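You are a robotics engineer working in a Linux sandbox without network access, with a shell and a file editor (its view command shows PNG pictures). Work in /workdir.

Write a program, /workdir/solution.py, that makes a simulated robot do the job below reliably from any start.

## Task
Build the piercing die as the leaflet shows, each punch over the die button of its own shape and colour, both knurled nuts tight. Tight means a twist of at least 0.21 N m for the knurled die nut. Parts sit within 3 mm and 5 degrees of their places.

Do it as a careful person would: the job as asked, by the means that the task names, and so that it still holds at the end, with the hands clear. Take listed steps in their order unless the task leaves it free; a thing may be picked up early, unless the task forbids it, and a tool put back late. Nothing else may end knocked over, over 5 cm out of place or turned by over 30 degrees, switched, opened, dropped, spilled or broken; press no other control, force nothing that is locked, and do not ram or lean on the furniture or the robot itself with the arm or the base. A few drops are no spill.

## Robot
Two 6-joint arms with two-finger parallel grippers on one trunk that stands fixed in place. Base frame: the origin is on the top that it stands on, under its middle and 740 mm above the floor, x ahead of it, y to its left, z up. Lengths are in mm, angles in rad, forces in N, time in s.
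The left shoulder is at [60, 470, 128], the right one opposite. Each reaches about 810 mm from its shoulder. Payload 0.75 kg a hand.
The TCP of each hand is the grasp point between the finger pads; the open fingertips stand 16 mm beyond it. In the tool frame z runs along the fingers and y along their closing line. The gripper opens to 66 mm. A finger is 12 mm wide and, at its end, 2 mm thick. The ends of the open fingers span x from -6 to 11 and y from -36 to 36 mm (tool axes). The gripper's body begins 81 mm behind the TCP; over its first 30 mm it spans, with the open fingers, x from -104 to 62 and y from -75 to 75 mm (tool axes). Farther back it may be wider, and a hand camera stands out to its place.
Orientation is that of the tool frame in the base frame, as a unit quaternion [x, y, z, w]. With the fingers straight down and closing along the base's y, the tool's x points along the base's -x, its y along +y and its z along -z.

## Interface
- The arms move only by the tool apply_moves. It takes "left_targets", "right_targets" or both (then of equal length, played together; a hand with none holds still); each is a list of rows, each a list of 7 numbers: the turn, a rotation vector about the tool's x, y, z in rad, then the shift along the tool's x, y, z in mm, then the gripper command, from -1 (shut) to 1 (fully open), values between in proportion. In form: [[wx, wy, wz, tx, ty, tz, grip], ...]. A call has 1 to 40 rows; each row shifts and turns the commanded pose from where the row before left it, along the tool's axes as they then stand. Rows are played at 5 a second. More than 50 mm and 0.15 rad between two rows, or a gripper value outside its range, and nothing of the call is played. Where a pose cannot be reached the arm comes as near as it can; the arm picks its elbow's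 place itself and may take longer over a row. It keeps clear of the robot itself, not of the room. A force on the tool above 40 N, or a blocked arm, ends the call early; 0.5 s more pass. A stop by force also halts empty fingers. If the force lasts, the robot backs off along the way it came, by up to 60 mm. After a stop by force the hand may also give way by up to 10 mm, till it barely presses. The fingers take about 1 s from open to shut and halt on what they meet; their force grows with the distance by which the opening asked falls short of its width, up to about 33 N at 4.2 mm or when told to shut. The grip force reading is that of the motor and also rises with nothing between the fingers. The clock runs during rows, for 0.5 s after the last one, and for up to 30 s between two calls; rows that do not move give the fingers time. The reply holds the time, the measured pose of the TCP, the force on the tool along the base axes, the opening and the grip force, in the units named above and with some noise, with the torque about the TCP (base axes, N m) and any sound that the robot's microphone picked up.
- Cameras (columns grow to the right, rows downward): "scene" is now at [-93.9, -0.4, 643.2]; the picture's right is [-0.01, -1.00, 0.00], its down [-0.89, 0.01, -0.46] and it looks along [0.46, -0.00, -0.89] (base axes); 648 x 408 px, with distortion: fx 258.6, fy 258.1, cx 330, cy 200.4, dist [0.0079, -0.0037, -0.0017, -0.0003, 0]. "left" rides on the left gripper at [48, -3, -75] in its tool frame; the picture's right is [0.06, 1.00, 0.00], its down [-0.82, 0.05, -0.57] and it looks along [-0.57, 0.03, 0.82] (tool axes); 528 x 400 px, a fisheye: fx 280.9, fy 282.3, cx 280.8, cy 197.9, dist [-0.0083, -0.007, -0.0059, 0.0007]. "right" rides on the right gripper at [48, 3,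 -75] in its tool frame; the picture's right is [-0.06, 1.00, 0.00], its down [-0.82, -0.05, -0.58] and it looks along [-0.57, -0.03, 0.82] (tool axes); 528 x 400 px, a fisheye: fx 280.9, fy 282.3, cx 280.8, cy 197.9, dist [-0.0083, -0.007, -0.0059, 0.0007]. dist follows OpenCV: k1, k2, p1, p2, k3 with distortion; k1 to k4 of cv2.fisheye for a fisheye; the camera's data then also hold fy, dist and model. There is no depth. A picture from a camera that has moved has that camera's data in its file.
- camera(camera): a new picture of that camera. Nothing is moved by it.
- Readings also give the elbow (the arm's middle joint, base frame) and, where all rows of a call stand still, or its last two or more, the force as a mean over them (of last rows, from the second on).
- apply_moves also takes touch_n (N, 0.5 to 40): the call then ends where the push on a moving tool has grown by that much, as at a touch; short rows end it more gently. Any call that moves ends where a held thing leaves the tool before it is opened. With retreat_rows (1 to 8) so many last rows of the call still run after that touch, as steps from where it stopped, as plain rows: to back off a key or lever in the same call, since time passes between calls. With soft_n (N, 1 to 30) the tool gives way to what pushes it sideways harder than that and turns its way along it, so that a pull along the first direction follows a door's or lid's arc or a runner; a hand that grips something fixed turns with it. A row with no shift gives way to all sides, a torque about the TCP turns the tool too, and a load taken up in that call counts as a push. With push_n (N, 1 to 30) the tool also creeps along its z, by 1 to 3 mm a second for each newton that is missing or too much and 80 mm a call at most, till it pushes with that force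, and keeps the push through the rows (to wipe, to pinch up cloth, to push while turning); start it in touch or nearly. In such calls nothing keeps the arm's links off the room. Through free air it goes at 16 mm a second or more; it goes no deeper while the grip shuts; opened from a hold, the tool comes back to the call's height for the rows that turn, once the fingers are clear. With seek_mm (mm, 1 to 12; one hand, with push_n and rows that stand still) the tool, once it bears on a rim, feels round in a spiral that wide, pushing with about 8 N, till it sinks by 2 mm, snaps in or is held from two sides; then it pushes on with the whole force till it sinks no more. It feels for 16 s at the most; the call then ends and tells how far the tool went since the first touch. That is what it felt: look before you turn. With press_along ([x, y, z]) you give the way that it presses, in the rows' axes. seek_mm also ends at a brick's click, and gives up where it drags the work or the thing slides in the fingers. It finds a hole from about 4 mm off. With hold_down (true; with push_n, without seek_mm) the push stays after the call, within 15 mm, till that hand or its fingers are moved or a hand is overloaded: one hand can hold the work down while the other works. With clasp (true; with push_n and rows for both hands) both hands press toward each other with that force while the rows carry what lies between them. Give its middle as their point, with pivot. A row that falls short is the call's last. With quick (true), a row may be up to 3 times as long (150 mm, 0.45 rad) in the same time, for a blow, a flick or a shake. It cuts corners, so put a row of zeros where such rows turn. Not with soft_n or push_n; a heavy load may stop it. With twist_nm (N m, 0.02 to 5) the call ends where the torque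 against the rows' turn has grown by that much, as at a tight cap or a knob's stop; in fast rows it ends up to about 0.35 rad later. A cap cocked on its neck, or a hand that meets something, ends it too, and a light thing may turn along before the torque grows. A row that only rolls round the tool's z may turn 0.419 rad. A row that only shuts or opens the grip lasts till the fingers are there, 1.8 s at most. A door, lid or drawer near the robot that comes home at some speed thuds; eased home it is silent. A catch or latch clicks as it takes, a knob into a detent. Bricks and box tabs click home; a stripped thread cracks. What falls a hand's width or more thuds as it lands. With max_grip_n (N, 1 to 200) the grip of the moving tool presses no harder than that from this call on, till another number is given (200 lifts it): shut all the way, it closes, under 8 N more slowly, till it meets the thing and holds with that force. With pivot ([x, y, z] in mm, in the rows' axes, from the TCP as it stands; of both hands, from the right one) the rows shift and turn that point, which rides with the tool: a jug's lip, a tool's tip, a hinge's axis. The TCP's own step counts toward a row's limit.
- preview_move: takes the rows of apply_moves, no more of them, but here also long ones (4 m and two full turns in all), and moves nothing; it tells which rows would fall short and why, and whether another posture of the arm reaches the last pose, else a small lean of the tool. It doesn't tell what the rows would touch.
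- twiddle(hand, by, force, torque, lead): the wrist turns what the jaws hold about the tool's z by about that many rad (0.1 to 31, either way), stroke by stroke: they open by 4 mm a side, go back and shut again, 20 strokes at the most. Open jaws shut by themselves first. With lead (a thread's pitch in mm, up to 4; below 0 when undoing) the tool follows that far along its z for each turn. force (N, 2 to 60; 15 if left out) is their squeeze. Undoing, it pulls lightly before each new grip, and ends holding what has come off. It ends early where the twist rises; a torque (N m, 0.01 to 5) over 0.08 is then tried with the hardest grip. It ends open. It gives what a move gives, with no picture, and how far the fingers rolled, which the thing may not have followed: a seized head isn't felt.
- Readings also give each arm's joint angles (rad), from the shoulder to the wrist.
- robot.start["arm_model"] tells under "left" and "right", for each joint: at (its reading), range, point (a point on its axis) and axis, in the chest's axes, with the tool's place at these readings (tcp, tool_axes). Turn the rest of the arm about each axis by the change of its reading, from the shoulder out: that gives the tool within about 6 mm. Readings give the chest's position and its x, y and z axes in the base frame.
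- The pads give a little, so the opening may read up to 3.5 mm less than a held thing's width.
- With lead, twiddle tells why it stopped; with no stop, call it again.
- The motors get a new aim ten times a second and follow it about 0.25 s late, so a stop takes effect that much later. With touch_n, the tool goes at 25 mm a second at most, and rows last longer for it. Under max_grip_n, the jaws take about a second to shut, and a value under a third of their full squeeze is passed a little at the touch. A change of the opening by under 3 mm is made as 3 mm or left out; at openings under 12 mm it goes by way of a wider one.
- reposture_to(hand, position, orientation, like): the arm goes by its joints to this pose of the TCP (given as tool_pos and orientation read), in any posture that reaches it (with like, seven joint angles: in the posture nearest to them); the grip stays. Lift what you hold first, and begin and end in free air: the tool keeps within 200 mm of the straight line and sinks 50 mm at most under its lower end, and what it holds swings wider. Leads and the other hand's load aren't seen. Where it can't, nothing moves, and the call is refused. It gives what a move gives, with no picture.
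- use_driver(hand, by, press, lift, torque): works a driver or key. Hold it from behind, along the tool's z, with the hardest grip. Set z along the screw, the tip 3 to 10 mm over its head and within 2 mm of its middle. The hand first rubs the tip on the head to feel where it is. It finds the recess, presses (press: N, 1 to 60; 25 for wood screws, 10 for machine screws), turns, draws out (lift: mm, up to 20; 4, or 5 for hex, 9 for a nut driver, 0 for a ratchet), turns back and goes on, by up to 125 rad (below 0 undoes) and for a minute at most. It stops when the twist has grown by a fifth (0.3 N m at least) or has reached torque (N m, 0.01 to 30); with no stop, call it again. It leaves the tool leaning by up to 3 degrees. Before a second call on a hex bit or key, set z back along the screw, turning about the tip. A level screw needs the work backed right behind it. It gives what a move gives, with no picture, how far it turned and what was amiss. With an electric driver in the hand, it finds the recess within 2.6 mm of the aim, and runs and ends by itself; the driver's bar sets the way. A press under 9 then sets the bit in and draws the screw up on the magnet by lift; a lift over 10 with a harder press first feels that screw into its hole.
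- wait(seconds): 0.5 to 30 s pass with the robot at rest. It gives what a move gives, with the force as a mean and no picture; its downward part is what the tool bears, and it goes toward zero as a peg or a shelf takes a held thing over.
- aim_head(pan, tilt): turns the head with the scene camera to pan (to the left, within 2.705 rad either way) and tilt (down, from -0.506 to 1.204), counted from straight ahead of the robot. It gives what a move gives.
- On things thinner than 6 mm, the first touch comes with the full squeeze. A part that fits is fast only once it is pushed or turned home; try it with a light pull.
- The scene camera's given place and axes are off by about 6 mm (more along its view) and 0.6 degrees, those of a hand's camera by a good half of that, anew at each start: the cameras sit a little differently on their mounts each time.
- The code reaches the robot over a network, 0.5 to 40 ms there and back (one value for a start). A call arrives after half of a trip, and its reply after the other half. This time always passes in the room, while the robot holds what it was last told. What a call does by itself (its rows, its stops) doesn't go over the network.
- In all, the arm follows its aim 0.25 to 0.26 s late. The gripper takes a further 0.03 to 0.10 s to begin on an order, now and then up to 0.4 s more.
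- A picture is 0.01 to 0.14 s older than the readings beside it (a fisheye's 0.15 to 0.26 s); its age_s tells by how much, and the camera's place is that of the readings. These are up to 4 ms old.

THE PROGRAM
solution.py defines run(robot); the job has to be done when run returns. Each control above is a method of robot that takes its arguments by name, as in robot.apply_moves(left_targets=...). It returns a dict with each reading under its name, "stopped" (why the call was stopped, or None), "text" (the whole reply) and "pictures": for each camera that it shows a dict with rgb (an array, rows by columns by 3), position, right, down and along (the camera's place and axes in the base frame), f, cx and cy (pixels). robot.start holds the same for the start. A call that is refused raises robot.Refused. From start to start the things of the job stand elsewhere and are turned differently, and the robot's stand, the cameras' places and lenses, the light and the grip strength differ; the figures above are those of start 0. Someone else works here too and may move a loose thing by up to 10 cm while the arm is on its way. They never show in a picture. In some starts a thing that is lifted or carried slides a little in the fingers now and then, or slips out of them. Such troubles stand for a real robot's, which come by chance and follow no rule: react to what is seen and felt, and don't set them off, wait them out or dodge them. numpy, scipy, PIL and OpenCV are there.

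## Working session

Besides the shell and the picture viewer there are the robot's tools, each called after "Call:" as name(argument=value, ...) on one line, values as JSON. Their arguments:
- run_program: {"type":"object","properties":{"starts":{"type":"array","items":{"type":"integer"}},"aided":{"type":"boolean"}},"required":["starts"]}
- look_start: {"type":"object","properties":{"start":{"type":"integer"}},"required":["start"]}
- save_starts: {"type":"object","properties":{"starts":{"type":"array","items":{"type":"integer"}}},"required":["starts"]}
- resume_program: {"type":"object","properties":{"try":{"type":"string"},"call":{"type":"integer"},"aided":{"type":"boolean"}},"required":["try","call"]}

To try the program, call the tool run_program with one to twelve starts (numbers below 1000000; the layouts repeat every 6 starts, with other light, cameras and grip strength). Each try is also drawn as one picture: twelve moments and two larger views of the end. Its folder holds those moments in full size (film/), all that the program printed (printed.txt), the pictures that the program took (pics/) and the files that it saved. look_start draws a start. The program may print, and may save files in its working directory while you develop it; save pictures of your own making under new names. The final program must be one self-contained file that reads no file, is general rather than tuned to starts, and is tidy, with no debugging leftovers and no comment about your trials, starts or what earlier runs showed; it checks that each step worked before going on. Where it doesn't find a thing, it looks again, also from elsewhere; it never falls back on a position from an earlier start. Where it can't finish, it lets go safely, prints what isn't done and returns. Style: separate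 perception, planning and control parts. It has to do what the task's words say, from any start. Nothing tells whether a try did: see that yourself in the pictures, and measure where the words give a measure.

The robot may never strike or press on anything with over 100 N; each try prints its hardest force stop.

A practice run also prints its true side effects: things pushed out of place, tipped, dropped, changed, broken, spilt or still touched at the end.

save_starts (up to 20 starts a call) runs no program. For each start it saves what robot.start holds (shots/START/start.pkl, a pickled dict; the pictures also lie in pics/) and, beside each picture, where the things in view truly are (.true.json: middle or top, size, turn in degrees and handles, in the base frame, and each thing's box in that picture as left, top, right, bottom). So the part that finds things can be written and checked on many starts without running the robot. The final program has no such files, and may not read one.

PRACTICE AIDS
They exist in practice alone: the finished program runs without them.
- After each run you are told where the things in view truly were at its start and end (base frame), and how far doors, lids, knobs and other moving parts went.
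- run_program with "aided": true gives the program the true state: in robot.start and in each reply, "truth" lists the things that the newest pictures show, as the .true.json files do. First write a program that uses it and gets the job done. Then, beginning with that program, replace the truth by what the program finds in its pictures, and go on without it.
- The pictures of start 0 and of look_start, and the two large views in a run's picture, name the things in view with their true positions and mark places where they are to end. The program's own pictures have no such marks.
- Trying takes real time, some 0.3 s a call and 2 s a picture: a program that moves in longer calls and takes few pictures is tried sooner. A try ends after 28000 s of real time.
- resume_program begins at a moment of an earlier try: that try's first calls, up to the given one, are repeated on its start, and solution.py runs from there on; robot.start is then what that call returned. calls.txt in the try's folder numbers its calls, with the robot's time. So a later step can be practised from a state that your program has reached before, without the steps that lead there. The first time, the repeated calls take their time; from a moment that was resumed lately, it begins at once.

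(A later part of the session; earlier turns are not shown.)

```bash
cd /workdir && wc -l src/* && cat src/00_head.py src/10_shapes.py
```

```text
   129 src/00_head.py
   325 src/10_shapes.py
   223 src/20_perception.py
   170 src/25_survey.py
   213 src/30_arm.py
   232 src/35_world.py
   292 src/40_planning.py
   295 src/50_control.py
   368 src/55_skills.py
   203 src/60_job.py
  2450 total
"""Assemble the piercing die with two soft arms, guided by their cameras.

Lengths are in mm and angles in rad.  A pose is a 4 x 4 matrix, a twist is a
shift followed by a rotation vector.  The die's frame has x along the base
(round station at -x, cross station at +x), the stripper pins at -y and its
origin on the table.

Sections: geometry, part models, perception, arm model, planning, control, job.
"""
from collections import Counter, namedtuple
from contextlib import suppress
from functools import cached_property, lru_cache
from itertools import islice, permutations, product

import cv2
import numpy as np
from scipy.ndimage import gaussian_filter1d
from scipy.spatial import ConvexHull

DEG = np.pi / 180
UP = np.array([0.0, 0.0, 1.0])


class Setback(Exception):
    """A step did not work out; it may be tried again."""


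# ================================================================= geometry

def frame(rotation=None, position=(0, 0, 0)):
    pose = np.eye(4)
    if rotation is not None:
        pose[:3, :3] = rotation
    pose[:3, 3] = position
    return pose


def rotation_of(vector):
    return cv2.Rodrigues(np.array(vector, float))[0]


def vector_of(rotation):
    skew = np.array([rotation[2, 1] - rotation[1, 2], rotation[0, 2] - rotation[2, 0],
                     rotation[1, 0] - rotation[0, 1]]) / 2
    sine, cosine = np.linalg.norm(skew), (np.trace(rotation) - 1) / 2
    if sine > 1e-4:
        return skew / sine * np.arctan2(sine, cosine)
    return skew if cosine > 0 else cv2.Rodrigues(np.array(rotation))[0].ravel()


def nearest_rotation(matrix):
    left, _, right = np.linalg.svd(matrix)
    return left @ right


def quaternion_rotation(quaternion):
    axis, sine = np.array(quaternion[:3], float), np.linalg.norm(quaternion[:3])
    return rotation_of(axis * 2 * np.arctan2(sine, quaternion[3]) / max(sine, 1e-12))


def rotation_quaternion(rotation):
    vector = vector_of(rotation)
    angle = np.linalg.norm(vector)
    return [*(vector * np.sin(angle / 2) / max(angle, 1e-12)).tolist(), float(np.cos(angle / 2))]


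def shift(x=0.0, y=0.0, z=0.0):
    return frame(position=(x, y, z))


def turn(x=0.0, y=0.0, z=0.0):
    return frame(rotation_of((x, y, z)))


def planar(x, y, yaw=0.0, z=0.0):
    return frame(rotation_of((0, 0, yaw)), (x, y, z))


def invert(pose):
    return frame(pose[:3, :3].T, -pose[:3, :3].T @ pose[:3, 3])


def carry(pose, points):
    return np.asarray(points, float) @ pose[:3, :3].T + pose[:3, 3]


def from_twist(twist):
    return frame(rotation_of(twist[3:]), twist[:3])


def to_twist(pose):
    return np.r_[pose[:3, 3], vector_of(pose[:3, :3])]


def about(pivot, twist):
    """The motion that applies a twist in the axes of a pivot frame."""
    return pivot @ from_twist(twist) @ invert(pivot)


def adjoint(pose):
    """Maps small twists from a frame's own axes to its parent's."""
    rotation, (x, y, z) = pose[:3, :3], pose[:3, 3]
    matrix = np.zeros((6, 6))
    matrix[:3, :3] = matrix[3:, 3:] = rotation
    matrix[:3, 3:] = np.array([[0, -z, y], [z, 0, -x], [-y, x, 0]]) @ rotation
    return matrix


def heading(pose):
    """The turn about the vertical, read from the y axis so that a lean does not matter."""
    return np.arctan2(-pose[0, 1], pose[1, 1])


def tilt(pose):
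    return np.arccos(np.clip(pose[2, 2], -1, 1))


def wrap(angle, period=2 * np.pi):
    return (angle + period / 2) % period - period / 2


def distance(first, second):
    return float(np.linalg.norm(first[:3, 3] - second[:3, 3]))


def spread(across, up, lean, yaw):
    """Covariance of a twist from its standard deviations."""
    return np.diag(np.array([across, across, up, lean, lean, yaw]) ** 2 + 1e-10)


# ============================================================== part models

BASE_TOP, BLOCK_TOP, PIN_TOP = 22.0, 35.0, 50.0
STATION_X = {'round': -34.0, 'diamond': 0.0, 'cross': 34.0}
PILLAR_X, STUD_X, PIN_X, PIN_Y = 85.0, 58.0, 58.0, -10.0
BEVEL = 0.6
TIP_X, TIP_Z = 3.4, 16.0


def rectangle(length, width, corner=0.0, x=0.0, y=0.0):
    a, b = length / 2, width / 2
    half = [(a, corner - b), (a, b - corner), (a - corner, b), (corner - a, b)] if corner \
        else [(a, -b), (a, b)]
    return np.vstack([half, -np.array(half)]) + (x, y)


def polygon(diameter, sides, x=0.0, y=0.0, phase=0.0):
    angles = phase + np.arange(sides) * 2 * np.pi / sides
    return np.c_[np.cos(angles), np.sin(angles)] * diameter / 2 + (x, y)


def cross(span, arm, x=0.0):
    a, b = span / 2, arm / 2
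    half = [(a, -b), (a, b), (b, b), (b, a), (-b, a), (-b, b)]
    return np.vstack([half, -np.array(half)]) + (x, 0)


Solid = namedtuple('Solid', 'normals offsets centre radius corners')
Edges = namedtuple('Edges', 'points tangents rises labels')


def convex(corners):
    """The convex solid that has these corners."""
    corners = np.asarray(corners, float)
    planes = np.unique(np.round(ConvexHull(corners).equations, 5) + 0.0, axis=0)
    centre = (corners.min(0) + corners.max(0)) / 2
    return Solid(planes[:, :3], -planes[:, 3], centre, np.linalg.norm(corners - centre, axis=1).max(), corners)


class Shape:
    """The visible edges of a thing, true to within its roughness, and the convex solids that it fills."""

    def __init__(self, spacing=1.5, most_per_line=200, roughness=0.0):
        self.spacing, self.most_per_line, self.roughness = spacing, most_per_line, roughness
        self.pieces, self.rods, self.solids = [], [], []

    def _add(self, points, tangents, rise, label):
        count = len(points)
        self.pieces.append(Edges(points, tangents, np.full(count, float(rise)), np.full(count, label)))

    def line(self, start, end, rise=0.0, label='edge'):
        """A straight edge; rise is the height of a parallel edge that may be taken for it."""
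        start, end = np.array(start, float), np.array(end, float)
        length = np.linalg.norm(end - start)
        count = int(np.clip((length - 2) / self.spacing, 1, self.most_per_line))
        along = (1 + (length - 2) * (np.arange(count) + 0.5) / count) / length
        self._add(start + along[:, None] * (end - start),
                  np.tile((end - start) / length, (count, 1)), rise, label)

    def outline(self, corners, z, rise=0.0, label='edge'):
        for start, end in zip(corners, np.roll(corners, -1, 0)):
            self.line((*start, z), (*end, z), rise, label)

    def rim(self, diameter, z, x=0.0, y=0.0, rise=0.0, label='edge'):
        count = max(12, int(np.pi * diameter / self.spacing))
        ring = polygon(2, count)
        self._add(np.c_[ring * diameter / 2 + (x, y), np.full(count, z)],
                  np.c_[-ring[:, 1], ring[:, 0], np.zeros(count)], rise, label)

    def fill(self, corners, low, high):
        self.hull([(*corner, z) for corner in corners for z in (low, high)])

    def hull(self, corners):
        self.solids.append(convex(corners))

    def block(self, corners, low, high, uprights=True, label='edge'):
        self.outline(corners, high, label=label)
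        self.outline(corners, low, high - low, label)
        self.fill(corners, low, high)
        for corner in corners if uprights else ():
            self.line((*corner, low), (*corner, high), label=label)

    def plate(self, length, width, corner, height):
        """A slab with cut corners and a bevel round its top."""
        top = rectangle(length - 2 * BEVEL, width - 2 * BEVEL, corner)
        self.outline(top, height)
        self.outline(rectangle(length, width, corner), 1.5, height)
        self.fill(top, 0, height - BEVEL)

    def rod(self, diameter, low, high, x=0.0, y=0.0, top=None, foot=None, label='edge'):
        """A cylinder; top and foot are the diameters of its end faces, 0 if they don't show."""
        top, foot = (diameter if end is None else end for end in (top, foot))
        if top:
            self.rim(top, high, x, y, label=label)
        if foot:
            self.rim(foot, low, x, y, high - low, label)
        self.rods.append((x, y, diameter / 2, low, high, label))
        self.fill(polygon(diameter, 16, x, y), low, high)

    def station(self, kind, z, x=0.0, play=0.0):
        """The opening that a punch goes through."""
        if kind == 'round':
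            self.rim(14.8 + play, z, x, label=kind)
        elif kind == 'diamond':
            self.outline(polygon(18.6 + 1.4 * play, 4, x), z, label=kind)
        else:
            self.outline(cross(16.7 + play, 8.2 + play, x), z, label=kind)

    @cached_property
    def fixed_edges(self):
        return Edges(*(np.concatenate(column) for column in zip(*self.pieces)))

    def edges(self, eye):
        """All edges, with the outlines of the cylinders as they look from eye."""
        pieces = [self.fixed_edges]
        for x, y, radius, low, high, label in self.rods:
            away = max(np.hypot(eye[0] - x, eye[1] - y), 1.001 * radius)
            bearing = np.arctan2(eye[1] - y, eye[0] - x)
            heights = np.arange(low + 1.5, high - 1, self.spacing)
            count = len(heights)
            for angle in bearing + np.arccos(radius / away) * np.array([-1, 1]):
                foot = (x + radius * np.cos(angle), y + radius * np.sin(angle))
                pieces.append(Edges(np.c_[np.tile(foot, (count, 1)), heights], np.tile(UP, (count, 1)),
                                    np.zeros(count), np.full(count, label)))
        return Edges(*(np.concatenate(column) for column in zip(*pieces)))

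    @cached_property
    def corners(self):
        return np.vstack([solid.corners for solid in self.solids])

    @cached_property
    def bounds(self):
        return self.corners.min(0), self.corners.max(0)

    @property
    def middle(self):
        return np.mean(self.bounds, 0)

    @property
    def height(self):
        return self.bounds[1][2]


def base_shape():
    shape = Shape(2.0)
    shape.plate(216.6, 96.2, 7.7, BASE_TOP)
    for x in STATION_X.values():
        shape.outline(rectangle(25.9, 25.9, x=x), BASE_TOP, label='pocket')
    for side in (-1, 1):
        shape.rim(17, BASE_TOP, side * PILLAR_X, label='bore')
        shape.block(rectangle(13.3, 41.5, x=side * 58.2), BASE_TOP, BLOCK_TOP)
        shape.rim(5.7, PIN_TOP - 0.4, side * PIN_X, PIN_Y, label='pin')
        shape.fill(polygon(7, 8, side * PIN_X, PIN_Y), BLOCK_TOP, PIN_TOP - 0.4)
        for y in (-35.1, 35.1):
            shape.block(polygon(12.6, 6, side * 94.2, y, np.pi / 2), BASE_TOP, BASE_TOP + 2, False, 'bolt')
    return shape


def rack_shape():
    shape = Shape(2.0)
    shape.plate(202, 39.4, 3.0, 33)
    for side in (-1, 1):
        shape.block(rectangle(16, 38, x=side * 109), 0, 4, False)
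    return shape


def pillar_shape():
    shape = Shape()
    shape.rod(15.9, 1.5, 99.6, top=0)
    shape.rim(15.9, 99.6, rise=2)
    shape.rim(13.8, 101.4)
    shape.fill(polygon(13.8, 12), 0, 101.4)
    return shape


def button_shape(kind):
    shape = Shape(1.2)
    shape.block(rectangle(24.2, 24.2), 0.4, 19)
    shape.station(kind, 19, play=-0.8)
    return shape


def stripper_shape():
    shape = Shape(1.5, 36)
    shape.plate(132.3, 42, 3.7, 10)
    for kind, x in STATION_X.items():
        shape.station(kind, 9.8, x, -0.8)
    for side in (-1, 1):
        shape.rim(8.3, 9.8, side * PIN_X, PIN_Y, label='pin')
    return shape


def spring_shape():
    shape = Shape(1.2, roughness=0.4)
    shape.rod(26.6, 1.8, 43.3)
    shape.rim(16.2, 43.3, label='bore')
    return shape


def punch_plate_shape():
    shape = Shape(1.5, 44)
    shape.plate(202.3, 40, 5.6, 12)
    for kind, x in STATION_X.items():
        shape.station(kind, 12.4, x, 0.6)
    for side in (-1, 1):
        shape.rim(16.2, 11.6, side * PILLAR_X, label='bore')
        shape.rod(7.6, 12, 46.5, side * STUD_X, top=6, foot=0, label='stud')
    return shape


def punch_shape(kind):
    shape = Shape(1.0)
    shape.rod(22, 40, 50, top=21.5)
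    if kind == 'round':
        shape.rod(13, 0, 40, top=0, label='shank')
    else:
        shape.block(polygon(16.1, 4) if kind == 'diamond' else rectangle(15, 6.4), 0, 40, label='shank')
    if kind == 'cross':
        shape.block(rectangle(6.4, 15), 0, 40, label='shank')
    return shape


def shoe_shape():
    shape = Shape(1.2, 36)
    shape.plate(202.3, 40, 5.6, 12)
    for side in (-1, 1):
        shape.rim(16.2, 11.3, side * PILLAR_X, label='bore')
        shape.rim(9.2, 11.3, side * STUD_X, label='bore')
    shape.rod(18.4, 12, 31.5)
    shape.rim(16.8, 32.6)
    return shape


def nut_shape():
    shape = Shape(1.2, roughness=0.15)
    shape.rod(27.4, 7.5, 19)
    shape.rim(8.6, 19, label='bore')
    shape.rod(18, 0, 7.5, top=0)
    return shape


def robot_shape(shoulders):
    """The head's pole and the feet of the arms."""
    shape = Shape()
    shape.fill(polygon(104, 16), 0, 40)
    shape.fill(rectangle(72, 72), 0, 80)
    shape.hull([(x, y, 0) for x in (-26, 26) for y in (-24, 24)]
               + [(x, y, 400) for x in (-120, -45) for y in (-20, 20)])
    for x, y, _ in shoulders:
        shape.fill(rectangle(204, 204, 58, x, y), 0, 22)
        shape.fill(polygon(160, 16, x, y), 0, 170)
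        shape.fill(rectangle(150, 110, x=x - 125, y=y), 0, 90)
    return shape


@lru_cache(maxsize=128)
def finger_shape(gap):
    """Both fingers in the tool's frame; the solids are a little oversize."""
    shape = Shape()
    for side in (-1, 1):
        def at(x, y, z):
            return (x + TIP_X, side * (y + gap / 2), z)
        shape.line(at(2, 0, 16), at(-5, 0, 16.4))
        shape.line(at(-5, 0, 16.4), at(-25.5, 5.6, -40))
        shape.line(at(4.9, 1.7, 16), at(12, 17.5, -20))
        shape.hull([at(x, y, 17) for x in (-6, 6) for y in (-0.5, 2.7)]
                   + [at(x, y, -22) for x in (-20, 13.5) for y in (3.2, 19.5)]
                   + [at(x, y, -38) for x in (-26, 17) for y in (4.8, 23)])
        shape.hull([at(x, y, -38) for x in (-26, 20) for y in (4.8, 24)]
                   + [at(x, y, z) for x in (-31, 30) for y in (5.5, 27) for z in (-46, -62)])
    return shape


def toppled(degrees, height, spin=0.0):
    """The pose of a part that has fallen over, with the middle of its foot at that height."""
    return shift(z=height) @ turn(y=degrees * DEG) @ turn(z=spin * DEG)


# turns: how many equal positions a kind has about its upright axis, 0 for any.
# closings: in how many directions the jaws can close on it, 0 for any.
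# width: how wide it is where the fingers take it.  tips: how high above its foot they may end, the best first.
# falls: how it may come to lie.  reversible: whether either end may be its top.
class Kind(namedtuple('Kind', 'name shape tint turns closings width tips mass falls reversible',
                      defaults=(0, (), 0, (), False))):
    @property
    def long(self):
        return self.closings == 2

    @property
    def tall(self):
        return self.tips[0] > 20


BASE = Kind('die base', base_shape(), 'light', 1, 0)
RACK = Kind('rack', rack_shape(), 'cream', 2, 0)
PILLAR = Kind('pillar', pillar_shape(), 'metal', 0, 0, 16, (52, 68, 84), 0.15, [toppled(90, 8)], True)
STRIPPER = Kind('stripper', stripper_shape(), 'bronze', 1, 2, 42, (2,), 0.2)
SPRING = Kind('spring', spring_shape(), 'red', 0, 0, 27, (27,), 0.05, [toppled(90, 13.5)], True)
PLATE = Kind('punch plate', punch_plate_shape(), 'light', 1, 2, 40, (2.2,), 0.3)
SHOE = Kind('top shoe', shoe_shape(), 'blue', 2, 2, 40, (2.2,), 0.3)
NUT = Kind('nut', nut_shape(), 'dark', 0, 0, 27.5, (4,), 0.04, [toppled(90, 13.8), toppled(180, 19)])
STATION_TINTS = {'round': 'yellow', 'diamond': 'dark', 'cross': 'blue'}
PUNCH_FALLS = {'round': [toppled(84, 6.8)], 'diamond': [toppled(83, 6.1, 45)],
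               'cross': [toppled(85.5, 7.9), toppled(85.5, 8.1, 45)]}
BUTTONS = {name: Kind(name + ' button', button_shape(name), tint, 4, 4, 24, (8.5,), 0.05, [toppled(90, 12)], True)
           for name, tint in STATION_TINTS.items()}
PUNCHES = {name: Kind(name + ' punch', punch_shape(name), tint, 0 if name == 'round' else 4, 0, 22, (42,), 0.05,
                      PUNCH_FALLS[name]) for name, tint in STATION_TINTS.items()}
RACK_SOCKETS = [shift(x, 0, 5) for x in (-81, -41, 0, 41, 81)]

# place: where a part ends, in the die's frame.  entry: how far above that it first engages.
# release: how far above that it is let go, to be pressed or screwed home.
Seat = namedtuple('Seat', 'kind place entry release', defaults=(0,))
SIDES = (-1, 1)
STEPS = [
    [Seat(PILLAR, shift(side * PILLAR_X, 0, 4), 18) for side in SIDES],
    [Seat(BUTTONS[name], shift(x, 0, 12), 10, 4) for name, x in STATION_X.items()],
    [Seat(STRIPPER, shift(0, 0, BLOCK_TOP), 15)],
    [Seat(SPRING, shift(side * PILLAR_X, 0, BASE_TOP), 83) for side in SIDES],
    [Seat(PLATE, shift(0, 0, 67), 38)],
    [Seat(PUNCHES[name], shift(x, 0, 39), 40) for name, x in STATION_X.items()],
    [Seat(SHOE, shift(0, 0, 89), 24)],
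    [Seat(NUT, shift(side * STUD_X, 0, 101), 12, 9) for side in SIDES],
]
```

```bash
cd /workdir && cat src/20_perception.py
```

```text
# =============================================================== perception

Body = namedtuple('Body', 'shape pose')
Fit = namedtuple('Fit', 'pose quality count information scores')
Seen = namedtuple('Seen', 'points pixels normals labels')
ORIENTATIONS = 8


def blocked(bodies, eye, points):
    """Which points lie behind or inside one of the bodies, seen from eye."""
    hidden = np.zeros(len(points), bool)
    for shape, pose in bodies:
        back = invert(pose)
        start = carry(back, eye)
        rays = carry(back, points) - start
        lengths = (rays ** 2).sum(1)
        for solid in shape.solids:
            towards = solid.centre - start
            reach = np.clip(rays @ towards / lengths, 0, 1)
            near = np.flatnonzero(((rays * reach[:, None] - towards) ** 2).sum(1) < solid.radius ** 2)
            if len(near):
                speed = rays[near] @ solid.normals.T
                speed[np.abs(speed) < 1e-9] = 1e-9
                meets = (solid.offsets - 0.2 - solid.normals @ start) / speed
                enter = np.where(speed < 0, meets, 0).max(1)
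                leave = np.where(speed > 0, meets, 1).min(1)
                hidden[near] |= np.maximum(enter, 0) < np.minimum(leave, 1)
    return hidden


class View:
    """One picture, the place that it was taken from, and what of the robot stands in the way."""

    def __init__(self, picture, pose=None, screens=()):
        self.picture = picture
        self.image = picture['rgb'].astype(np.float32)
        self.pose = self.stated_pose(picture) if pose is None else pose
        self.screens = list(screens)
        self._ridges = {}

    @staticmethod
    def stated_pose(picture):
        axes = np.array([picture['right'], picture['down'], picture['along']]).T
        return frame(nearest_rotation(axes), picture['position'])

    def project(self, points):
        x, y, z = np.moveaxis(carry(invert(self.pose), points), -1, 0)
        picture = self.picture
        k = picture.get('dist', np.zeros(5))
        if picture.get('model') == 'fisheye':
            radius = np.hypot(x, y) + 1e-9
            angle = np.minimum(np.arctan2(radius, z), 1.5)
            a2 = angle * angle
            scale = angle * (1 + a2 * (k[0] + a2 * (k[1] + a2 * (k[2] + a2 * k[3])))) / radius
            u, v = x * scale, y * scale
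        else:
            x, y = (np.clip(side / np.maximum(z, 1e-3), -2.5, 2.5) for side in (x, y))
            r2 = x * x + y * y
            scale = 1 + r2 * (k[0] + r2 * (k[1] + r2 * k[4]))
            u = x * scale + 2 * k[2] * x * y + k[3] * (r2 + 2 * x * x)
            v = y * scale + k[2] * (r2 + 2 * y * y) + 2 * k[3] * x * y
        return np.stack([picture['f'] * u + picture['cx'],
                         picture.get('fy', picture['f']) * v + picture['cy']], -1)

    def covers(self, pixels, margin=4):
        rows, columns = self.image.shape[:2]
        inside = ((pixels > margin) & (pixels < (columns - 1 - margin, rows - 1 - margin))).all(-1)
        if self.picture.get('model') == 'fisheye':
            off_centre = pixels - (self.picture['cx'], self.picture['cy'])
            inside &= np.linalg.norm(off_centre, axis=-1) < 0.98 * self.picture['f'] - margin
        return inside

    def shows(self, points, others=()):
        return self.covers(self.project(points)) & ~blocked([*self.screens, *others], self.pose[:3, 3], points)

    def colours(self, pixels):
        grid = np.atleast_2d(pixels[..., 0]).astype(np.float32), np.atleast_2d(pixels[..., 1]).astype(np.float32)
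        values = cv2.remap(self.image, *grid, cv2.INTER_CUBIC, borderMode=cv2.BORDER_REPLICATE)
        return values.reshape(*pixels.shape[:-1], 3)

    def edges_of(self, shape, pose, others=()):
        """The edges of a shape that this view would show if it stood at pose."""
        edges = shape.edges(carry(invert(pose), self.pose[:3, 3]))
        points = carry(pose, edges.points)
        pixels = self.project(points)
        along = self.project(carry(pose, edges.points + 0.1 * edges.tangents)) - pixels
        length = np.linalg.norm(along, axis=1)
        normals = np.c_[-along[:, 1], along[:, 0]] / (length[:, None] + 1e-9)
        apart = ((self.project(points + np.outer(edges.rises, pose[:3, 2])) - pixels) * normals).sum(1)
        keep = np.flatnonzero(self.covers(pixels) & (length > 0.015) & ((edges.rises == 0) | (np.abs(apart) > 3)))
        keep = keep[~blocked([Body(shape, pose), *self.screens, *others], self.pose[:3, 3], points[keep])]
        return Seen(points[keep], pixels[keep], normals[keep], edges.labels[keep])

    def nearest_edges(self, pixels, normals, reach):
        """Offset and strength of the likeliest brightness step along each normal."""
        steps = np.arange(-reach - 2, reach + 2.01, 0.5)
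        line = pixels[:, None] + steps[None, :, None] * normals[:, None]
        sideways = (normals[:, ::-1] * (1, -1))[:, None]
        profile = sum(self.colours(line + side * sideways) for side in (-1, 0, 1)) / 3
        slope = np.linalg.norm(gaussian_filter1d(profile, 1.0, axis=1, order=1), axis=2) * 2
        peaks = np.zeros(slope.shape, bool)
        peaks[:, 1:-1] = (slope[:, 1:-1] > slope[:, :-2]) & (slope[:, 1:-1] >= slope[:, 2:])
        peaks &= (slope > 4) & (np.abs(steps) <= reach)
        merit = np.where(peaks, np.sqrt(slope) * np.exp(-0.5 * (steps / (0.7 * reach)) ** 2), 0)
        rows, best = np.arange(len(pixels)), np.clip(merit.argmax(1), 1, len(steps) - 2)
        before, peak, after = (slope[rows, best + k] for k in (-1, 0, 1))
        bend = np.minimum(before - 2 * peak + after, -1e-6)
        found = merit.max(1) > 0
        return np.where(found, steps[best] + 0.25 * (before - after) / bend, 0), np.where(found, peak, 0)

    def ridges(self, slack):
        """Per direction, how clearly an edge runs within slack pixels of each pixel."""
        if slack not in self._ridges:
            smooth = cv2.GaussianBlur(self.image, (0, 0), 0.9)
            gx, gy = cv2.Sobel(smooth, -1, 1, 0) / 8, cv2.Sobel(smooth, -1, 0, 1) / 8
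            xx, yy, xy = (gx * gx).sum(2), (gy * gy).sum(2), (gx * gy).sum(2)
            size = np.sqrt(xx + yy) + 1e-6
            clarity = size ** 2 / (size ** 2 + 36)
            disc = cv2.getStructuringElement(cv2.MORPH_ELLIPSE, (2 * slack + 1, 2 * slack + 1))
            maps = []
            for angle in np.arange(ORIENTATIONS) * np.pi / ORIENTATIONS:
                c, s = float(np.cos(angle)), float(np.sin(angle))
                share = (xx * c * c + 2 * xy * c * s + yy * s * s) / size ** 2
                maps.append(cv2.GaussianBlur(cv2.dilate(clarity * share ** 4, disc), (0, 0), 0.5 + 0.4 * slack))
            maps = np.array(maps)
            self._ridges[slack] = maps - 0.5 * maps.mean(0)
        return self._ridges[slack]


def pixel_motion(view, seen, pivot):
    """How far each seen edge moves along its normal per unit of twist about pivot."""
    steps = np.r_[[0.01] * 3, [1e-4] * 3]
    return np.array([((view.project(carry(about(pivot, twist), seen.points)) - seen.pixels) * seen.normals).sum(1)
                     for twist in np.diag(steps)]).T / steps


def align(view, shape, start, expected, pivot, covariance, others=(), reaches=(4, 3, 2, 2, 1.5)):
    """Pull a shape from start onto the picture's edges, held by a Gaussian belief round expected."""
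    stiffness = np.linalg.inv(covariance)
    pose = start
    for reach in reaches:
        seen = view.edges_of(shape, pose, others)
        if len(seen.points) < 8:
            return Fit(pose, 0.0, 0, np.zeros((6, 6)), {})
        offsets, strengths = view.nearest_edges(seen.pixels, seen.normals, reach)
        motion = pixel_motion(view, seen, pivot)
        strayed = to_twist(invert(pivot) @ pose @ invert(expected) @ pivot)
        step = np.zeros(6)
        for round_ in range(6):
            misses = offsets - motion @ step
            scale = reach * (0.5 if round_ < 2 else 0.28)
            weights = strengths / (strengths + 15) / (1 + (misses / scale) ** 2)
            information = (motion.T * weights) @ motion
            step = np.linalg.solve(information + stiffness, (motion.T * weights) @ offsets - stiffness @ strayed)
        pose = about(pivot, step) @ pose
    blur = np.hypot(0.8, shape.roughness * view.picture['f'] / distance(view.pose, pose))
    scores = strengths ** 2 / (strengths ** 2 + 50) * np.exp(-0.5 * ((offsets - motion @ step) / blur) ** 2)
    by_label = {str(label): scores[seen.labels == label] for label in np.unique(seen.labels)}
    return Fit(pose, float(scores.mean()), len(scores), information, by_label)


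def sweep(view, shape, expected, pivot, covariance, others=(), keep=3):
    """Try the shape all over the believed range; returns the best few poses and the grid's slack."""
    seen = view.edges_of(shape, expected, others)
    if len(seen.points) < 8:
        return [expected], 1
    seen = Seen(*(column[::max(1, len(seen.points) // 110)] for column in seen))
    motion = pixel_motion(view, seen, pivot)
    root = np.linalg.cholesky(covariance)
    power, modes = np.linalg.eigh(root.T @ motion.T @ motion @ root / len(motion))
    sizes, modes = np.sqrt(np.maximum(power[-3:], 0)), (root @ modes)[:, -3:]
    pitch = 1.3
    while np.prod(2 * np.round(3 * sizes / pitch) + 1) > 5000:
        pitch *= 1.2
    counts = np.round(3 * sizes / pitch).astype(int)
    grid = np.stack(np.meshgrid(*(np.arange(-n, n + 1) for n in counts), indexing='ij'), -1).reshape(-1, 3)
    deviations = grid * pitch / np.maximum(sizes, 1e-6)
    twists = deviations @ modes.T
    local = carry(invert(pivot), seen.points)[None]
    swing = np.cross(twists[:, None, 3:], local)
    moved = local + twists[:, None, :3] + swing + 0.5 * np.cross(twists[:, None, 3:], swing)
    pixels = view.project(carry(pivot, moved))
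    slack = int(round(0.7 * pitch))
    maps = view.ridges(slack)
    bins = np.round(np.arctan2(seen.normals[:, 1], seen.normals[:, 0]) / np.pi * ORIENTATIONS).astype(int)
    at = np.clip(np.round(pixels).astype(int), 0, (maps.shape[2] - 1, maps.shape[1] - 1))
    scores = (maps[bins % ORIENTATIONS, at[..., 1], at[..., 0]] * view.covers(pixels)).mean(1)
    scores -= 0.003 * (deviations ** 2).sum(1)
    poses, floor = [], 0.7 * scores.max()
    while len(poses) < keep and (not poses or scores.max() > floor):
        best = scores.argmax()
        poses.append(about(pivot, twists[best]) @ expected)
        scores[np.abs(grid - grid[best]).max(1) <= 2] = -9
    return poses, slack


def locate(view, shape, expected, covariance, others=(), pivot=None):
    """Find a shape near an expected pose.  The covariance is taken in pivot's axes, else the shape's own."""
    pivot = expected if pivot is None else pivot
    starts, slack = sweep(view, shape, expected, pivot, covariance, others)
    reaches = (*np.arange(2 + 2 * slack, 4, -2), 4, 3, 2, 2, 1.5)
    fits = [align(view, shape, start, expected, pivot, covariance, others, reaches) for start in starts]
    return max(fits, key=lambda fit: fit.quality)


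def label_score(fit, *labels):
    scores = [fit.scores[label] for label in labels if label in fit.scores]
    return float(np.concatenate(scores).mean()) if scores else 0.0


def find_mount(pictures, stated):
    """The camera's pose in the fingers' frame, from pictures (with their gaps) of the fingers."""
    mount, covariance = stated, spread(4, 5, 0, 0)
    for picture, gap in pictures * 2:
        whole, outlines = finger_shape(round(gap, 1)), Shape()
        outlines.pieces = whole.pieces
        fit = locate(View(picture, mount), outlines, np.eye(4), covariance)
        if fit.quality > 0.4:
            posterior = np.linalg.inv(np.linalg.inv(covariance) + fit.information)
            mount, covariance = invert(fit.pose) @ mount, posterior + spread(0.1, 0.1, 0, 0)
    return mount
```

```bash
cd /workdir && cat src/25_survey.py src/30_arm.py
```

```text
# A tint is a stretch in (log red/green, log blue/green), both counted from the table's colour.
TINTS = {'table': ((0.02, 0.01), (-0.3, -0.1)), 'grey': ((0.11, 0.11), (0.2, 0.16)),
         'cream': ((0.16, 0.03), (0.25, -0.05)), 'red': ((0.6, 0.03), (1.5, 0.0)),
         'bronze': ((0.45, -0.19), (0.8, -0.42)), 'yellow': ((0.14, -0.16), (0.36, -0.6)),
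         'blue': ((-0.04, 0.19), (-0.22, 0.65))}
CELL = 2.5
GRID = np.stack(np.meshgrid(np.arange(-220, 520, CELL), np.arange(-620, 620, CELL), [0.0], indexing='ij'), -1)[:, :, 0]
WORKTOP = (GRID[..., 0] > -110) & (GRID[..., 0] < 440) & (np.abs(GRID[..., 1]) < 470)


def cells(points):
    """Row and column of GRID under each point."""
    return (np.asarray(points)[..., :2] - GRID[0, 0, :2]) / CELL


def paint(canvas, corners, value):
    """Fill the convex outline round some (column, row) points."""
    outline = cv2.convexHull(np.round(np.clip(corners, -2000, 2000) * 16).astype(np.int32))
    cv2.fillConvexPoly(canvas, outline, float(value), shift=4)


def disc(radius):
    return cv2.getStructuringElement(cv2.MORPH_ELLIPSE, (2 * int(radius) + 1,) * 2)


def silhouette(view, bodies):
    mask = np.zeros(view.image.shape[:2], np.float32)
    eye = invert(view.pose)
    for shape, pose in bodies:
        for solid in shape.solids:
            corners = carry(pose, solid.corners)
            corners = corners[carry(eye, corners)[:, 2] > 5]
            if len(corners) > 2:
                paint(mask, view.project(corners), 1)
    return mask


def tint_shares(view):
    """For each tint, how much each pixel looks like it."""
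    levels = np.log(cv2.GaussianBlur(view.image, (0, 0), 0.7) + 10)
    features = np.dstack([levels[..., 0] - levels[..., 1], levels[..., 2] - levels[..., 1], levels.mean(2)])
    greenish = (features[..., 0] + features[..., 1] < -0.06) & (features[..., 2] > 4.0)
    table = GRID[WORKTOP][::23]
    at = np.round(view.project(table[view.shows(table)])).astype(int)
    at = at[greenish[at[:, 1], at[:, 0]]]
    features -= np.median(features[at[:, 1], at[:, 0]], 0) if len(at) > 20 else (-0.15, -0.11, 4.9)
    gaps = []
    for pale, deep in np.array(list(TINTS.values()), np.float32):
        offset, run = features[..., :2] - pale, deep - pale
        gaps.append(((offset - np.clip(offset @ run / (run @ run), 0, 1)[..., None] * run) ** 2).sum(2))
    odds = np.exp((np.min(gaps, 0) - gaps) / (2 * 0.045 ** 2))
    shares = dict(zip(TINTS, odds / odds.sum(0)))

    # Sheen bleaches the table: grow it into whatever differs only gradually from it.
    bare = np.float32(shares['table'] ** 4)
    for _ in range(6):
        around = cv2.GaussianBlur(features * bare[..., None], (0, 0), 7) / (cv2.GaussianBlur(bare, (0, 0), 7)[..., None] + 1e-6)
        alike = np.exp(-0.5 * (((features - around) / np.float32((0.045, 0.045, 0.13))) ** 2).sum(2) ** 2)
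        bare = np.float32(np.maximum(shares['table'] ** 4, alike))
    glare = np.clip((view.image.min(2) - 225) / 20, 0, 1)
    thing = np.maximum((1 - shares['table']) * (1 - alike), glare)
    brighter = np.clip((features - around)[..., 2] / 0.3 + 0.4, 0, 1)
    shares['metal'] = np.maximum(shares['grey'] + shares['cream'], glare)
    shares['light'] = shares['metal'] * np.clip(brighter + 0.4, 0, 1)
    shares['dark'] = shares['grey'] * (1 - 0.7 * brighter) * (1 - glare)
    shares['blue'] = shares['blue'] + 0.2 * shares['grey']
    shares['yellow'] = np.maximum(shares['yellow'] + 0.3 * shares['cream'], 0.5 * glare)
    shares['cream'] = np.maximum(shares['cream'] + 0.3 * shares['grey'], 0.5 * glare)
    return {'thing': thing, **{tint: share * thing for tint, share in shares.items()}}


Find = namedtuple('Find', 'kind pose merit quality', defaults=(0.0,))


class Survey:
    """Finds the things on the table in one picture: blots of their tint first, then their edges."""

    def __init__(self, view, known=()):
        self.view = view
        self.shares = tint_shares(view)
        self.known = list(known)
        self.open = np.float32(view.covers(np.indices(view.image.shape[1::-1]).T, 0))
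        self._pixels = {}
        self.explain([*known, *view.screens])

    def explain(self, bodies):
        self.open *= 1 - cv2.dilate(silhouette(self.view, bodies), disc(1))

    def _flat(self, tint, z):
        if z not in self._pixels:
            self._pixels[z] = self.view.project(GRID + z * UP).astype(np.float32)
        pixels = self._pixels[z]
        return cv2.remap(self.shares[tint] * self.open, pixels, None, cv2.INTER_LINEAR)

    def blots(self, kind, rest, count):
        """The likeliest poses of a kind that lies as in rest, by tint and footprint."""
        corners = carry(rest, kind.shape.corners if kind.falls else kind.shape.solids[0].corners)
        shift_to_middle = shift(*-carry(rest, kind.shape.middle) * (1, 1, 0))
        rest, corners = shift_to_middle @ rest, carry(shift_to_middle, corners)
        heights = [round(z) for z in np.linspace(0.15, 0.9, 3) * corners[:, 2].max()]
        inside = np.mean([self._flat(kind.tint, z) + 0.3 * self._flat('thing', z) for z in heights], 0) / 1.3 * WORKTOP
        outside = np.min([self._flat('thing', z) for z in heights], 0)
        reach = int(np.hypot(corners[:, 0], corners[:, 1]).max() / CELL) + 5
        period = np.pi / 2 if kind.turns == 4 and tilt(rest) < 0.1 else np.pi
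        yaws = [0.0] if kind.turns == 0 and abs(rest[2, 2]) > 0.9 else np.arange(0, period, min(0.27, 4 / reach))
        best, best_yaw = np.full(GRID.shape[:2], -1.0), np.zeros(GRID.shape[:2])
        for yaw in yaws:
            stamp = np.zeros((2 * reach + 1,) * 2, np.float32)
            paint(stamp, carry(planar(0, 0, yaw), corners)[:, 1::-1] / CELL + reach, 1)
            border = cv2.dilate(stamp, disc(4)) - cv2.dilate(stamp, disc(1))
            score = cv2.filter2D(inside, -1, stamp / stamp.sum()) - 0.8 * cv2.filter2D(outside, -1, border / border.sum())
            best_yaw[score > best] = yaw
            best = np.maximum(best, score)
        finds = []
        while len(finds) < count and best.max() > 0.15:
            cell = np.unravel_index(best.argmax(), best.shape)
            finds.append(Find(kind, planar(*GRID[cell][:2], best_yaw[cell]) @ rest, float(best[cell])))
            cv2.circle(best, (int(cell[1]), int(cell[0])), max(10, reach // 2), -1, -1)
        return finds

    def candidates(self, kind, rests=(np.eye(4),), count=3):
        """Blots that have been fitted to the edges, the best first."""
        finds = []
        for rest in rests:
            for blot in self.blots(kind, rest, count):
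                level = frame(position=carry(blot.pose, kind.shape.middle))
                size = np.ptp(kind.shape.corners, axis=0).max()
                for half_turn in (0, np.pi) if kind.turns == 1 or abs(rest[2, 2]) < 0.9 else (0,):
                    start = about(level, (0, 0, 0, 0, 0, half_turn)) @ blot.pose
                    fit = locate(self.view, kind.shape, start, spread(2.5, 0, 0, min(0.15, 5 / size)), self.known, level)
                    merit = blot.merit * fit.quality * (1 if rest[2, 2] > 0.9 else 0.88)
                    finds.append(Find(kind, fit.pose, merit, fit.quality * (fit.count > 20)))
        return sorted(finds, key=lambda find: -find.merit)

    def share_out(self, kinds):
        """One find for each of these kinds that shows, the surest first, no two on one spot."""
        pool = {kind.name: self.candidates(kind, count=5 if kind.width < 30 and kind.width else 2) for kind in kinds}
        finds, wanted = [], [kind.name for kind in kinds]
        for find in sorted((find for finds in pool.values() for find in finds), key=lambda find: -find.merit):
            free = all(distance(find.pose, other.pose) > 18 for other in finds)
            if find.kind.name in wanted and free and find.merit > 0.08:
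                finds.append(find)
                wanted.remove(find.kind.name)
        self.explain([Body(find.kind.shape, find.pose) for find in finds])
        return finds

    def table_top(self, places):
        """The cells of GRID, among and round these places, that show table or things already explained."""
        among = np.zeros(GRID.shape[:2], np.uint8)
        paint(among, cells([np.zeros(3), *(pose[:3, 3] for pose in places)])[:, ::-1], 1)
        return (cv2.dilate(among, disc(70 / CELL)) > 0) & (cv2.blur(self._flat('thing', 0), (7, 7)) < 0.4)

    def rack_contents(self, rack, kinds):
        """Which of these kinds stands in which of the rack's sockets."""
        table = []
        for kind in kinds:
            row = []
            for socket in RACK_SOCKETS:
                fit = locate(self.view, kind.shape, rack @ socket, spread(2.5, 0, 0, 0), [Body(RACK.shape, rack)])
                top = carry(fit.pose, np.c_[polygon(12, 8), np.full(8, kind.shape.height)])
                at = self.view.project(top).astype(np.float32)[None]
                share = cv2.remap(self.shares[kind.tint], at, None, cv2.INTER_LINEAR).mean()
                row.append(Find(kind, fit.pose, fit.quality * (0.3 + share)))
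            table.append(row)
        order = max(permutations(range(len(RACK_SOCKETS)), len(kinds)),
                    key=lambda order: sum(row[k].merit for row, k in zip(table, order)))
        finds = [row[k] for row, k in zip(table, order)]
        self.explain([Body(find.kind.shape, find.pose) for find in finds])
        return finds

# ================================================================ arm model

JOINTS = [0, 1, 3, 4, 5, 6]


class Kinematics:
    """The arm as its motors tell it."""

    def __init__(self, start, side):
        model = start['arm_model'][side]
        chest = frame(np.array(start['chest axes']).T, start['chest position'])
        self.rest = np.array(model['at'])[JOINTS]
        self.limits = np.array(model['range'])[JOINTS]
        self.points = carry(chest, np.array(model['point'])[JOINTS])
        axes = np.array(model['axis'])[JOINTS] @ chest[:3, :3].T
        self.axes = axes / np.linalg.norm(axes, axis=1)[:, None]
        self.tool = chest @ frame(nearest_rotation(np.array(model['tool_axes']).T), model['tcp'])
        self.shoulder, self.sense = self.points[1], np.sign(self.axes[0][2])
        self.wrist = carry(invert(self.tool), self.points[4])
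        self.span = np.linalg.norm(self.points[2] - self.points[1]) + np.linalg.norm(self.points[4] - self.points[2])

    def chain(self, joints):
        """The tool's pose, and a point on and the direction of each joint's axis."""
        rotation, offset = np.eye(3), np.zeros(3)
        points, axes = np.empty((6, 3)), np.empty((6, 3))
        for k, angle in enumerate(joints - self.rest):
            points[k], axes[k] = rotation @ self.points[k] + offset, rotation @ self.axes[k]
            rotation = rotation @ rotation_of(self.axes[k] * angle)
            offset = points[k] - rotation @ self.points[k]
        return frame(rotation, offset) @ self.tool, points, axes

    def pose(self, joints):
        return self.chain(joints)[0]

    def solve(self, target, seed):
        """The joints nearest to seed that put the tool at target, or None."""
        joints = np.array(seed, float)
        for _ in range(40):
            pose, points, axes = self.chain(joints)
            miss = np.r_[target[:3, 3] - pose[:3, 3], vector_of(target[:3, :3] @ pose[:3, :3].T)]
            if np.abs(miss[:3]).max() < 0.003 and np.abs(miss[3:]).max() < 2e-5:
                return joints
            jacobian = np.vstack([np.cross(axes, pose[:3, 3] - points).T, axes.T])
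            step = np.linalg.solve(jacobian + 1e-9 * np.eye(6), miss)
            joints += step * min(1, 0.4 / np.abs(step).max())
        return None

    def reconcile(self, reading, joints):
        """The joints that agree best with both rounded readings, the tool's pose and the joints' angles."""
        pose, points, axes = self.chain(joints)
        jacobian = np.vstack([np.cross(axes, pose[:3, 3] - points).T / 0.08, axes.T / 0.001])
        miss = np.r_[(reading - pose)[:3, 3] / 0.08, vector_of(reading[:3, :3] @ pose[:3, :3].T) / 0.001]
        return joints + np.linalg.solve(jacobian.T @ jacobian + np.eye(6) / 0.0004 ** 2, jacobian.T @ miss)

    def stretch(self, target):
        """The share of its full length that the arm needs to put the tool at target."""
        return np.linalg.norm(carry(target, self.wrist) - self.shoulder) / self.span

    def seed(self, target):
        """An elbow-up posture with the hand hanging down near target."""
        out = carry(target, self.wrist) - self.shoulder
        swing = np.arctan2(out[1], out[0])
        return np.array([self.sense * swing, 0.1, 1.5, 0.0, 1.55, self.sense * wrap(swing - heading(target))])

    def levers(self, joints, point):
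        """Torque on each joint, in N m, per newton that pulls a point in the tool's frame down."""
        pose, points, axes = self.chain(joints)
        return np.cross(axes, carry(pose, point) - points) @ -UP / 1000

    def burden(self, joints, payload):
        """Rough torque on each joint from the arm's own weight and a payload in kg, in N m."""
        pose, points, axes = self.chain(joints)
        masses = ((2, 0.9, 0.3 * points[1] + 0.7 * points[2]), (3, 0.5, (points[2] + points[3]) / 2),
                  (4, 0.4, (points[3] + points[4]) / 2), (6, 0.8, carry(pose, (-10, 0, -110))),
                  (6, payload, carry(pose, (0, 0, TIP_Z))))
        torque = np.zeros(6)
        for count, mass, centre in masses:
            lever = centre - points[:count]
            torque[:count] += (axes[:count, 1] * lever[:, 0] - axes[:count, 0] * lever[:, 1]) * mass * 0.00981
        return torque


Sighting = namedtuple('Sighting', 'joints burden tool pivot information visit')


class Calibration:
    """Where the tool truly is, learnt from pictures of things whose place is known.

    The unknowns are the joints' offsets, their give under the arm's weight, a twist
    at the arm's foot, one at the tool, and a small one that holds for the present visit only.
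    """

    DOUBT = np.r_[0.025, 0.025, 0.025, 0.05, 0.05, 0.05, 1e-6, 0.001, 0.002, 0.008, 0.008, 1e-6,
                  7, 7, 1.0, 0.002, 0.002, 0.025, 1.2, 1.2, 2.0, 0.007, 0.007, 0.007,
                  0.35, 0.35, 0.35, 0.002, 0.002, 0.002]

    def __init__(self, kinematics, centre=np.eye(4)):
        self.kinematics, self.centre = kinematics, centre
        self.payload = 0.0
        self.values = np.zeros(len(self.DOUBT))
        self.covariance = np.diag(self.DOUBT ** 2)
        self.sightings = []
        self.visit = 0

    def burden(self, joints):
        return self.kinematics.burden(joints, self.payload)

    def _bend(self, burden):
        return self.values[:6] + self.values[6:12] * burden

    def _foot(self, present=True):
        return about(self.centre, self.values[12:18] + present * self.values[24:])

    def _pose(self, joints, burden, present):
        flange = self.kinematics.pose(joints + self._bend(burden))
        return self._foot(present) @ flange @ from_twist(self.values[18:24])

    def pose(self, joints):
        return self._pose(joints, self.burden(joints), True)

    def solve(self, target, seed):
        """The readings at which the tool truly is at target, or None."""
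        flange = invert(self._foot()) @ target @ invert(from_twist(self.values[18:24]))
        bent = self.kinematics.solve(flange, seed + self.values[:6])
        return None if bent is None else bent - self._bend(self.burden(bent - self.values[:6]))

    def _jacobian(self, joints, burden, pivot, present):
        pose, points, axes = self.kinematics.chain(joints + self._bend(burden))
        screws = np.vstack([np.cross(points, axes).T, axes.T])
        foot = adjoint(self.centre)
        return adjoint(invert(pivot)) @ np.hstack([screws, screws * burden, foot, adjoint(pose), foot * present])

    def motion(self, joints, pivot):
        """The tool's twist, in pivot's axes, per unit of each joint."""
        return self._jacobian(joints, self.burden(joints), pivot, True)[:, :6]

    def doubt(self, joints, pivot):
        """Covariance, in pivot's axes, of the error of pose(joints)."""
        jacobian = self._jacobian(joints, self.burden(joints), pivot, True)
        return jacobian @ self.covariance @ jacobian.T + spread(0.4, 0.4, 0.002, 0.002)

    def new_visit(self):
        self.visit += 1
        self.values[24:] = 0
        self._refit()

    def learn(self, joints, tool, pivot, information):
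        self.sightings.append(Sighting(joints, self.burden(joints), tool, pivot, information, self.visit))
        self.sightings = self.sightings[:10] + self.sightings[10:][-30:]
        self._refit()

    def _refit(self):
        for _ in range(3 if len(self.sightings) < 10 else 2):
            normal = np.diag(self.DOUBT ** -2.0)
            pull = -normal @ self.values
            for joints, burden, tool, pivot, information, visit in self.sightings:
                present = visit == self.visit
                slop = spread(0.25, 0.3, 0.0012, 0.0008) if present else spread(0.45, 0.5, 0.0025, 0.002)
                weight = information @ np.linalg.inv(np.eye(6) + slop @ information)
                miss = to_twist(invert(pivot) @ tool @ invert(self._pose(joints, burden, present)) @ pivot)
                if len(self.sightings) > 4:
                    weight = weight / max(1.0, miss @ weight @ miss / 25)
                jacobian = self._jacobian(joints, burden, pivot, present)
                normal += jacobian.T @ weight @ jacobian
                pull += jacobian.T @ weight @ miss
            self.covariance = np.linalg.inv(normal)
            self.values += self.covariance @ pull


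class Friction:
    """By how much each joint's command has to lead it.

    The lead is a sag plus a band on the side of travel; both grow with the joint's load.
    Columns: sag, sag per N m, band, band per N m.
    """

    USUAL_LOAD = np.array([0, 6.3, 3.7, 0, 0, 0])
    GUESS = np.array([[-2, 0, 2.8, 0], [-15, -6.5, 18, 3.5], [-3, -7, 7, 1],
                      [10, 0, 3.5, 0], [-1, -10, 4, 0], [-4, 0, 3.5, 0]]) * 1e-3
    DOUBT = np.array([[2, 0, 1, 0], [8, 2, 4, 1.2], [5, 3, 2, 1],
                      [6, 8, 1.5, 0], [5, 8, 1.5, 0], [4, 0, 1.5, 0]]) * 1e-3
    SCATTER = np.array([1.4, 2.0, 2.2, 2.0, 2.0, 2.2]) * 1e-3

    def __init__(self):
        self.values = self.GUESS.copy()
        self.covariance = np.array([np.diag(row ** 2) for row in self.DOUBT])

    def state(self):
        return self.values.copy(), self.covariance.copy()

    def restore(self, state):
        self.values, self.covariance = state

    def _terms(self, burden, directions):
        load = burden - self.USUAL_LOAD
        return np.c_[np.ones(6), load, directions, directions * load]

    def lead(self, burden, directions):
        return (self._terms(burden, directions) * self.values).sum(1)

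    def learn(self, burden, directions, lead, stuck):
        """Take in the lead at which each driven joint came to rest; a stuck one needs more than that."""
        terms = self._terms(burden, directions)
        surprises = lead - self.lead(burden, directions)
        for k in np.flatnonzero(directions):
            if stuck[k] and surprises[k] * directions[k] < 0:
                continue
            covariance = self.covariance[k] + np.diag(np.array([0.55, 0, 0.25, 0]) * self.SCATTER[k]) ** 2
            gain = covariance @ terms[k] / (terms[k] @ covariance @ terms[k] + self.SCATTER[k] ** 2)
            self.values[k] += gain * (surprises[k] + stuck[k] * directions[k] * 0.001)
            self.covariance[k] = covariance - np.outer(gain, terms[k] @ covariance)
        self.values[:, 2] = np.clip(self.values[:, 2], 0.4 * self.GUESS[:, 2], 2 * self.GUESS[:, 2])
```

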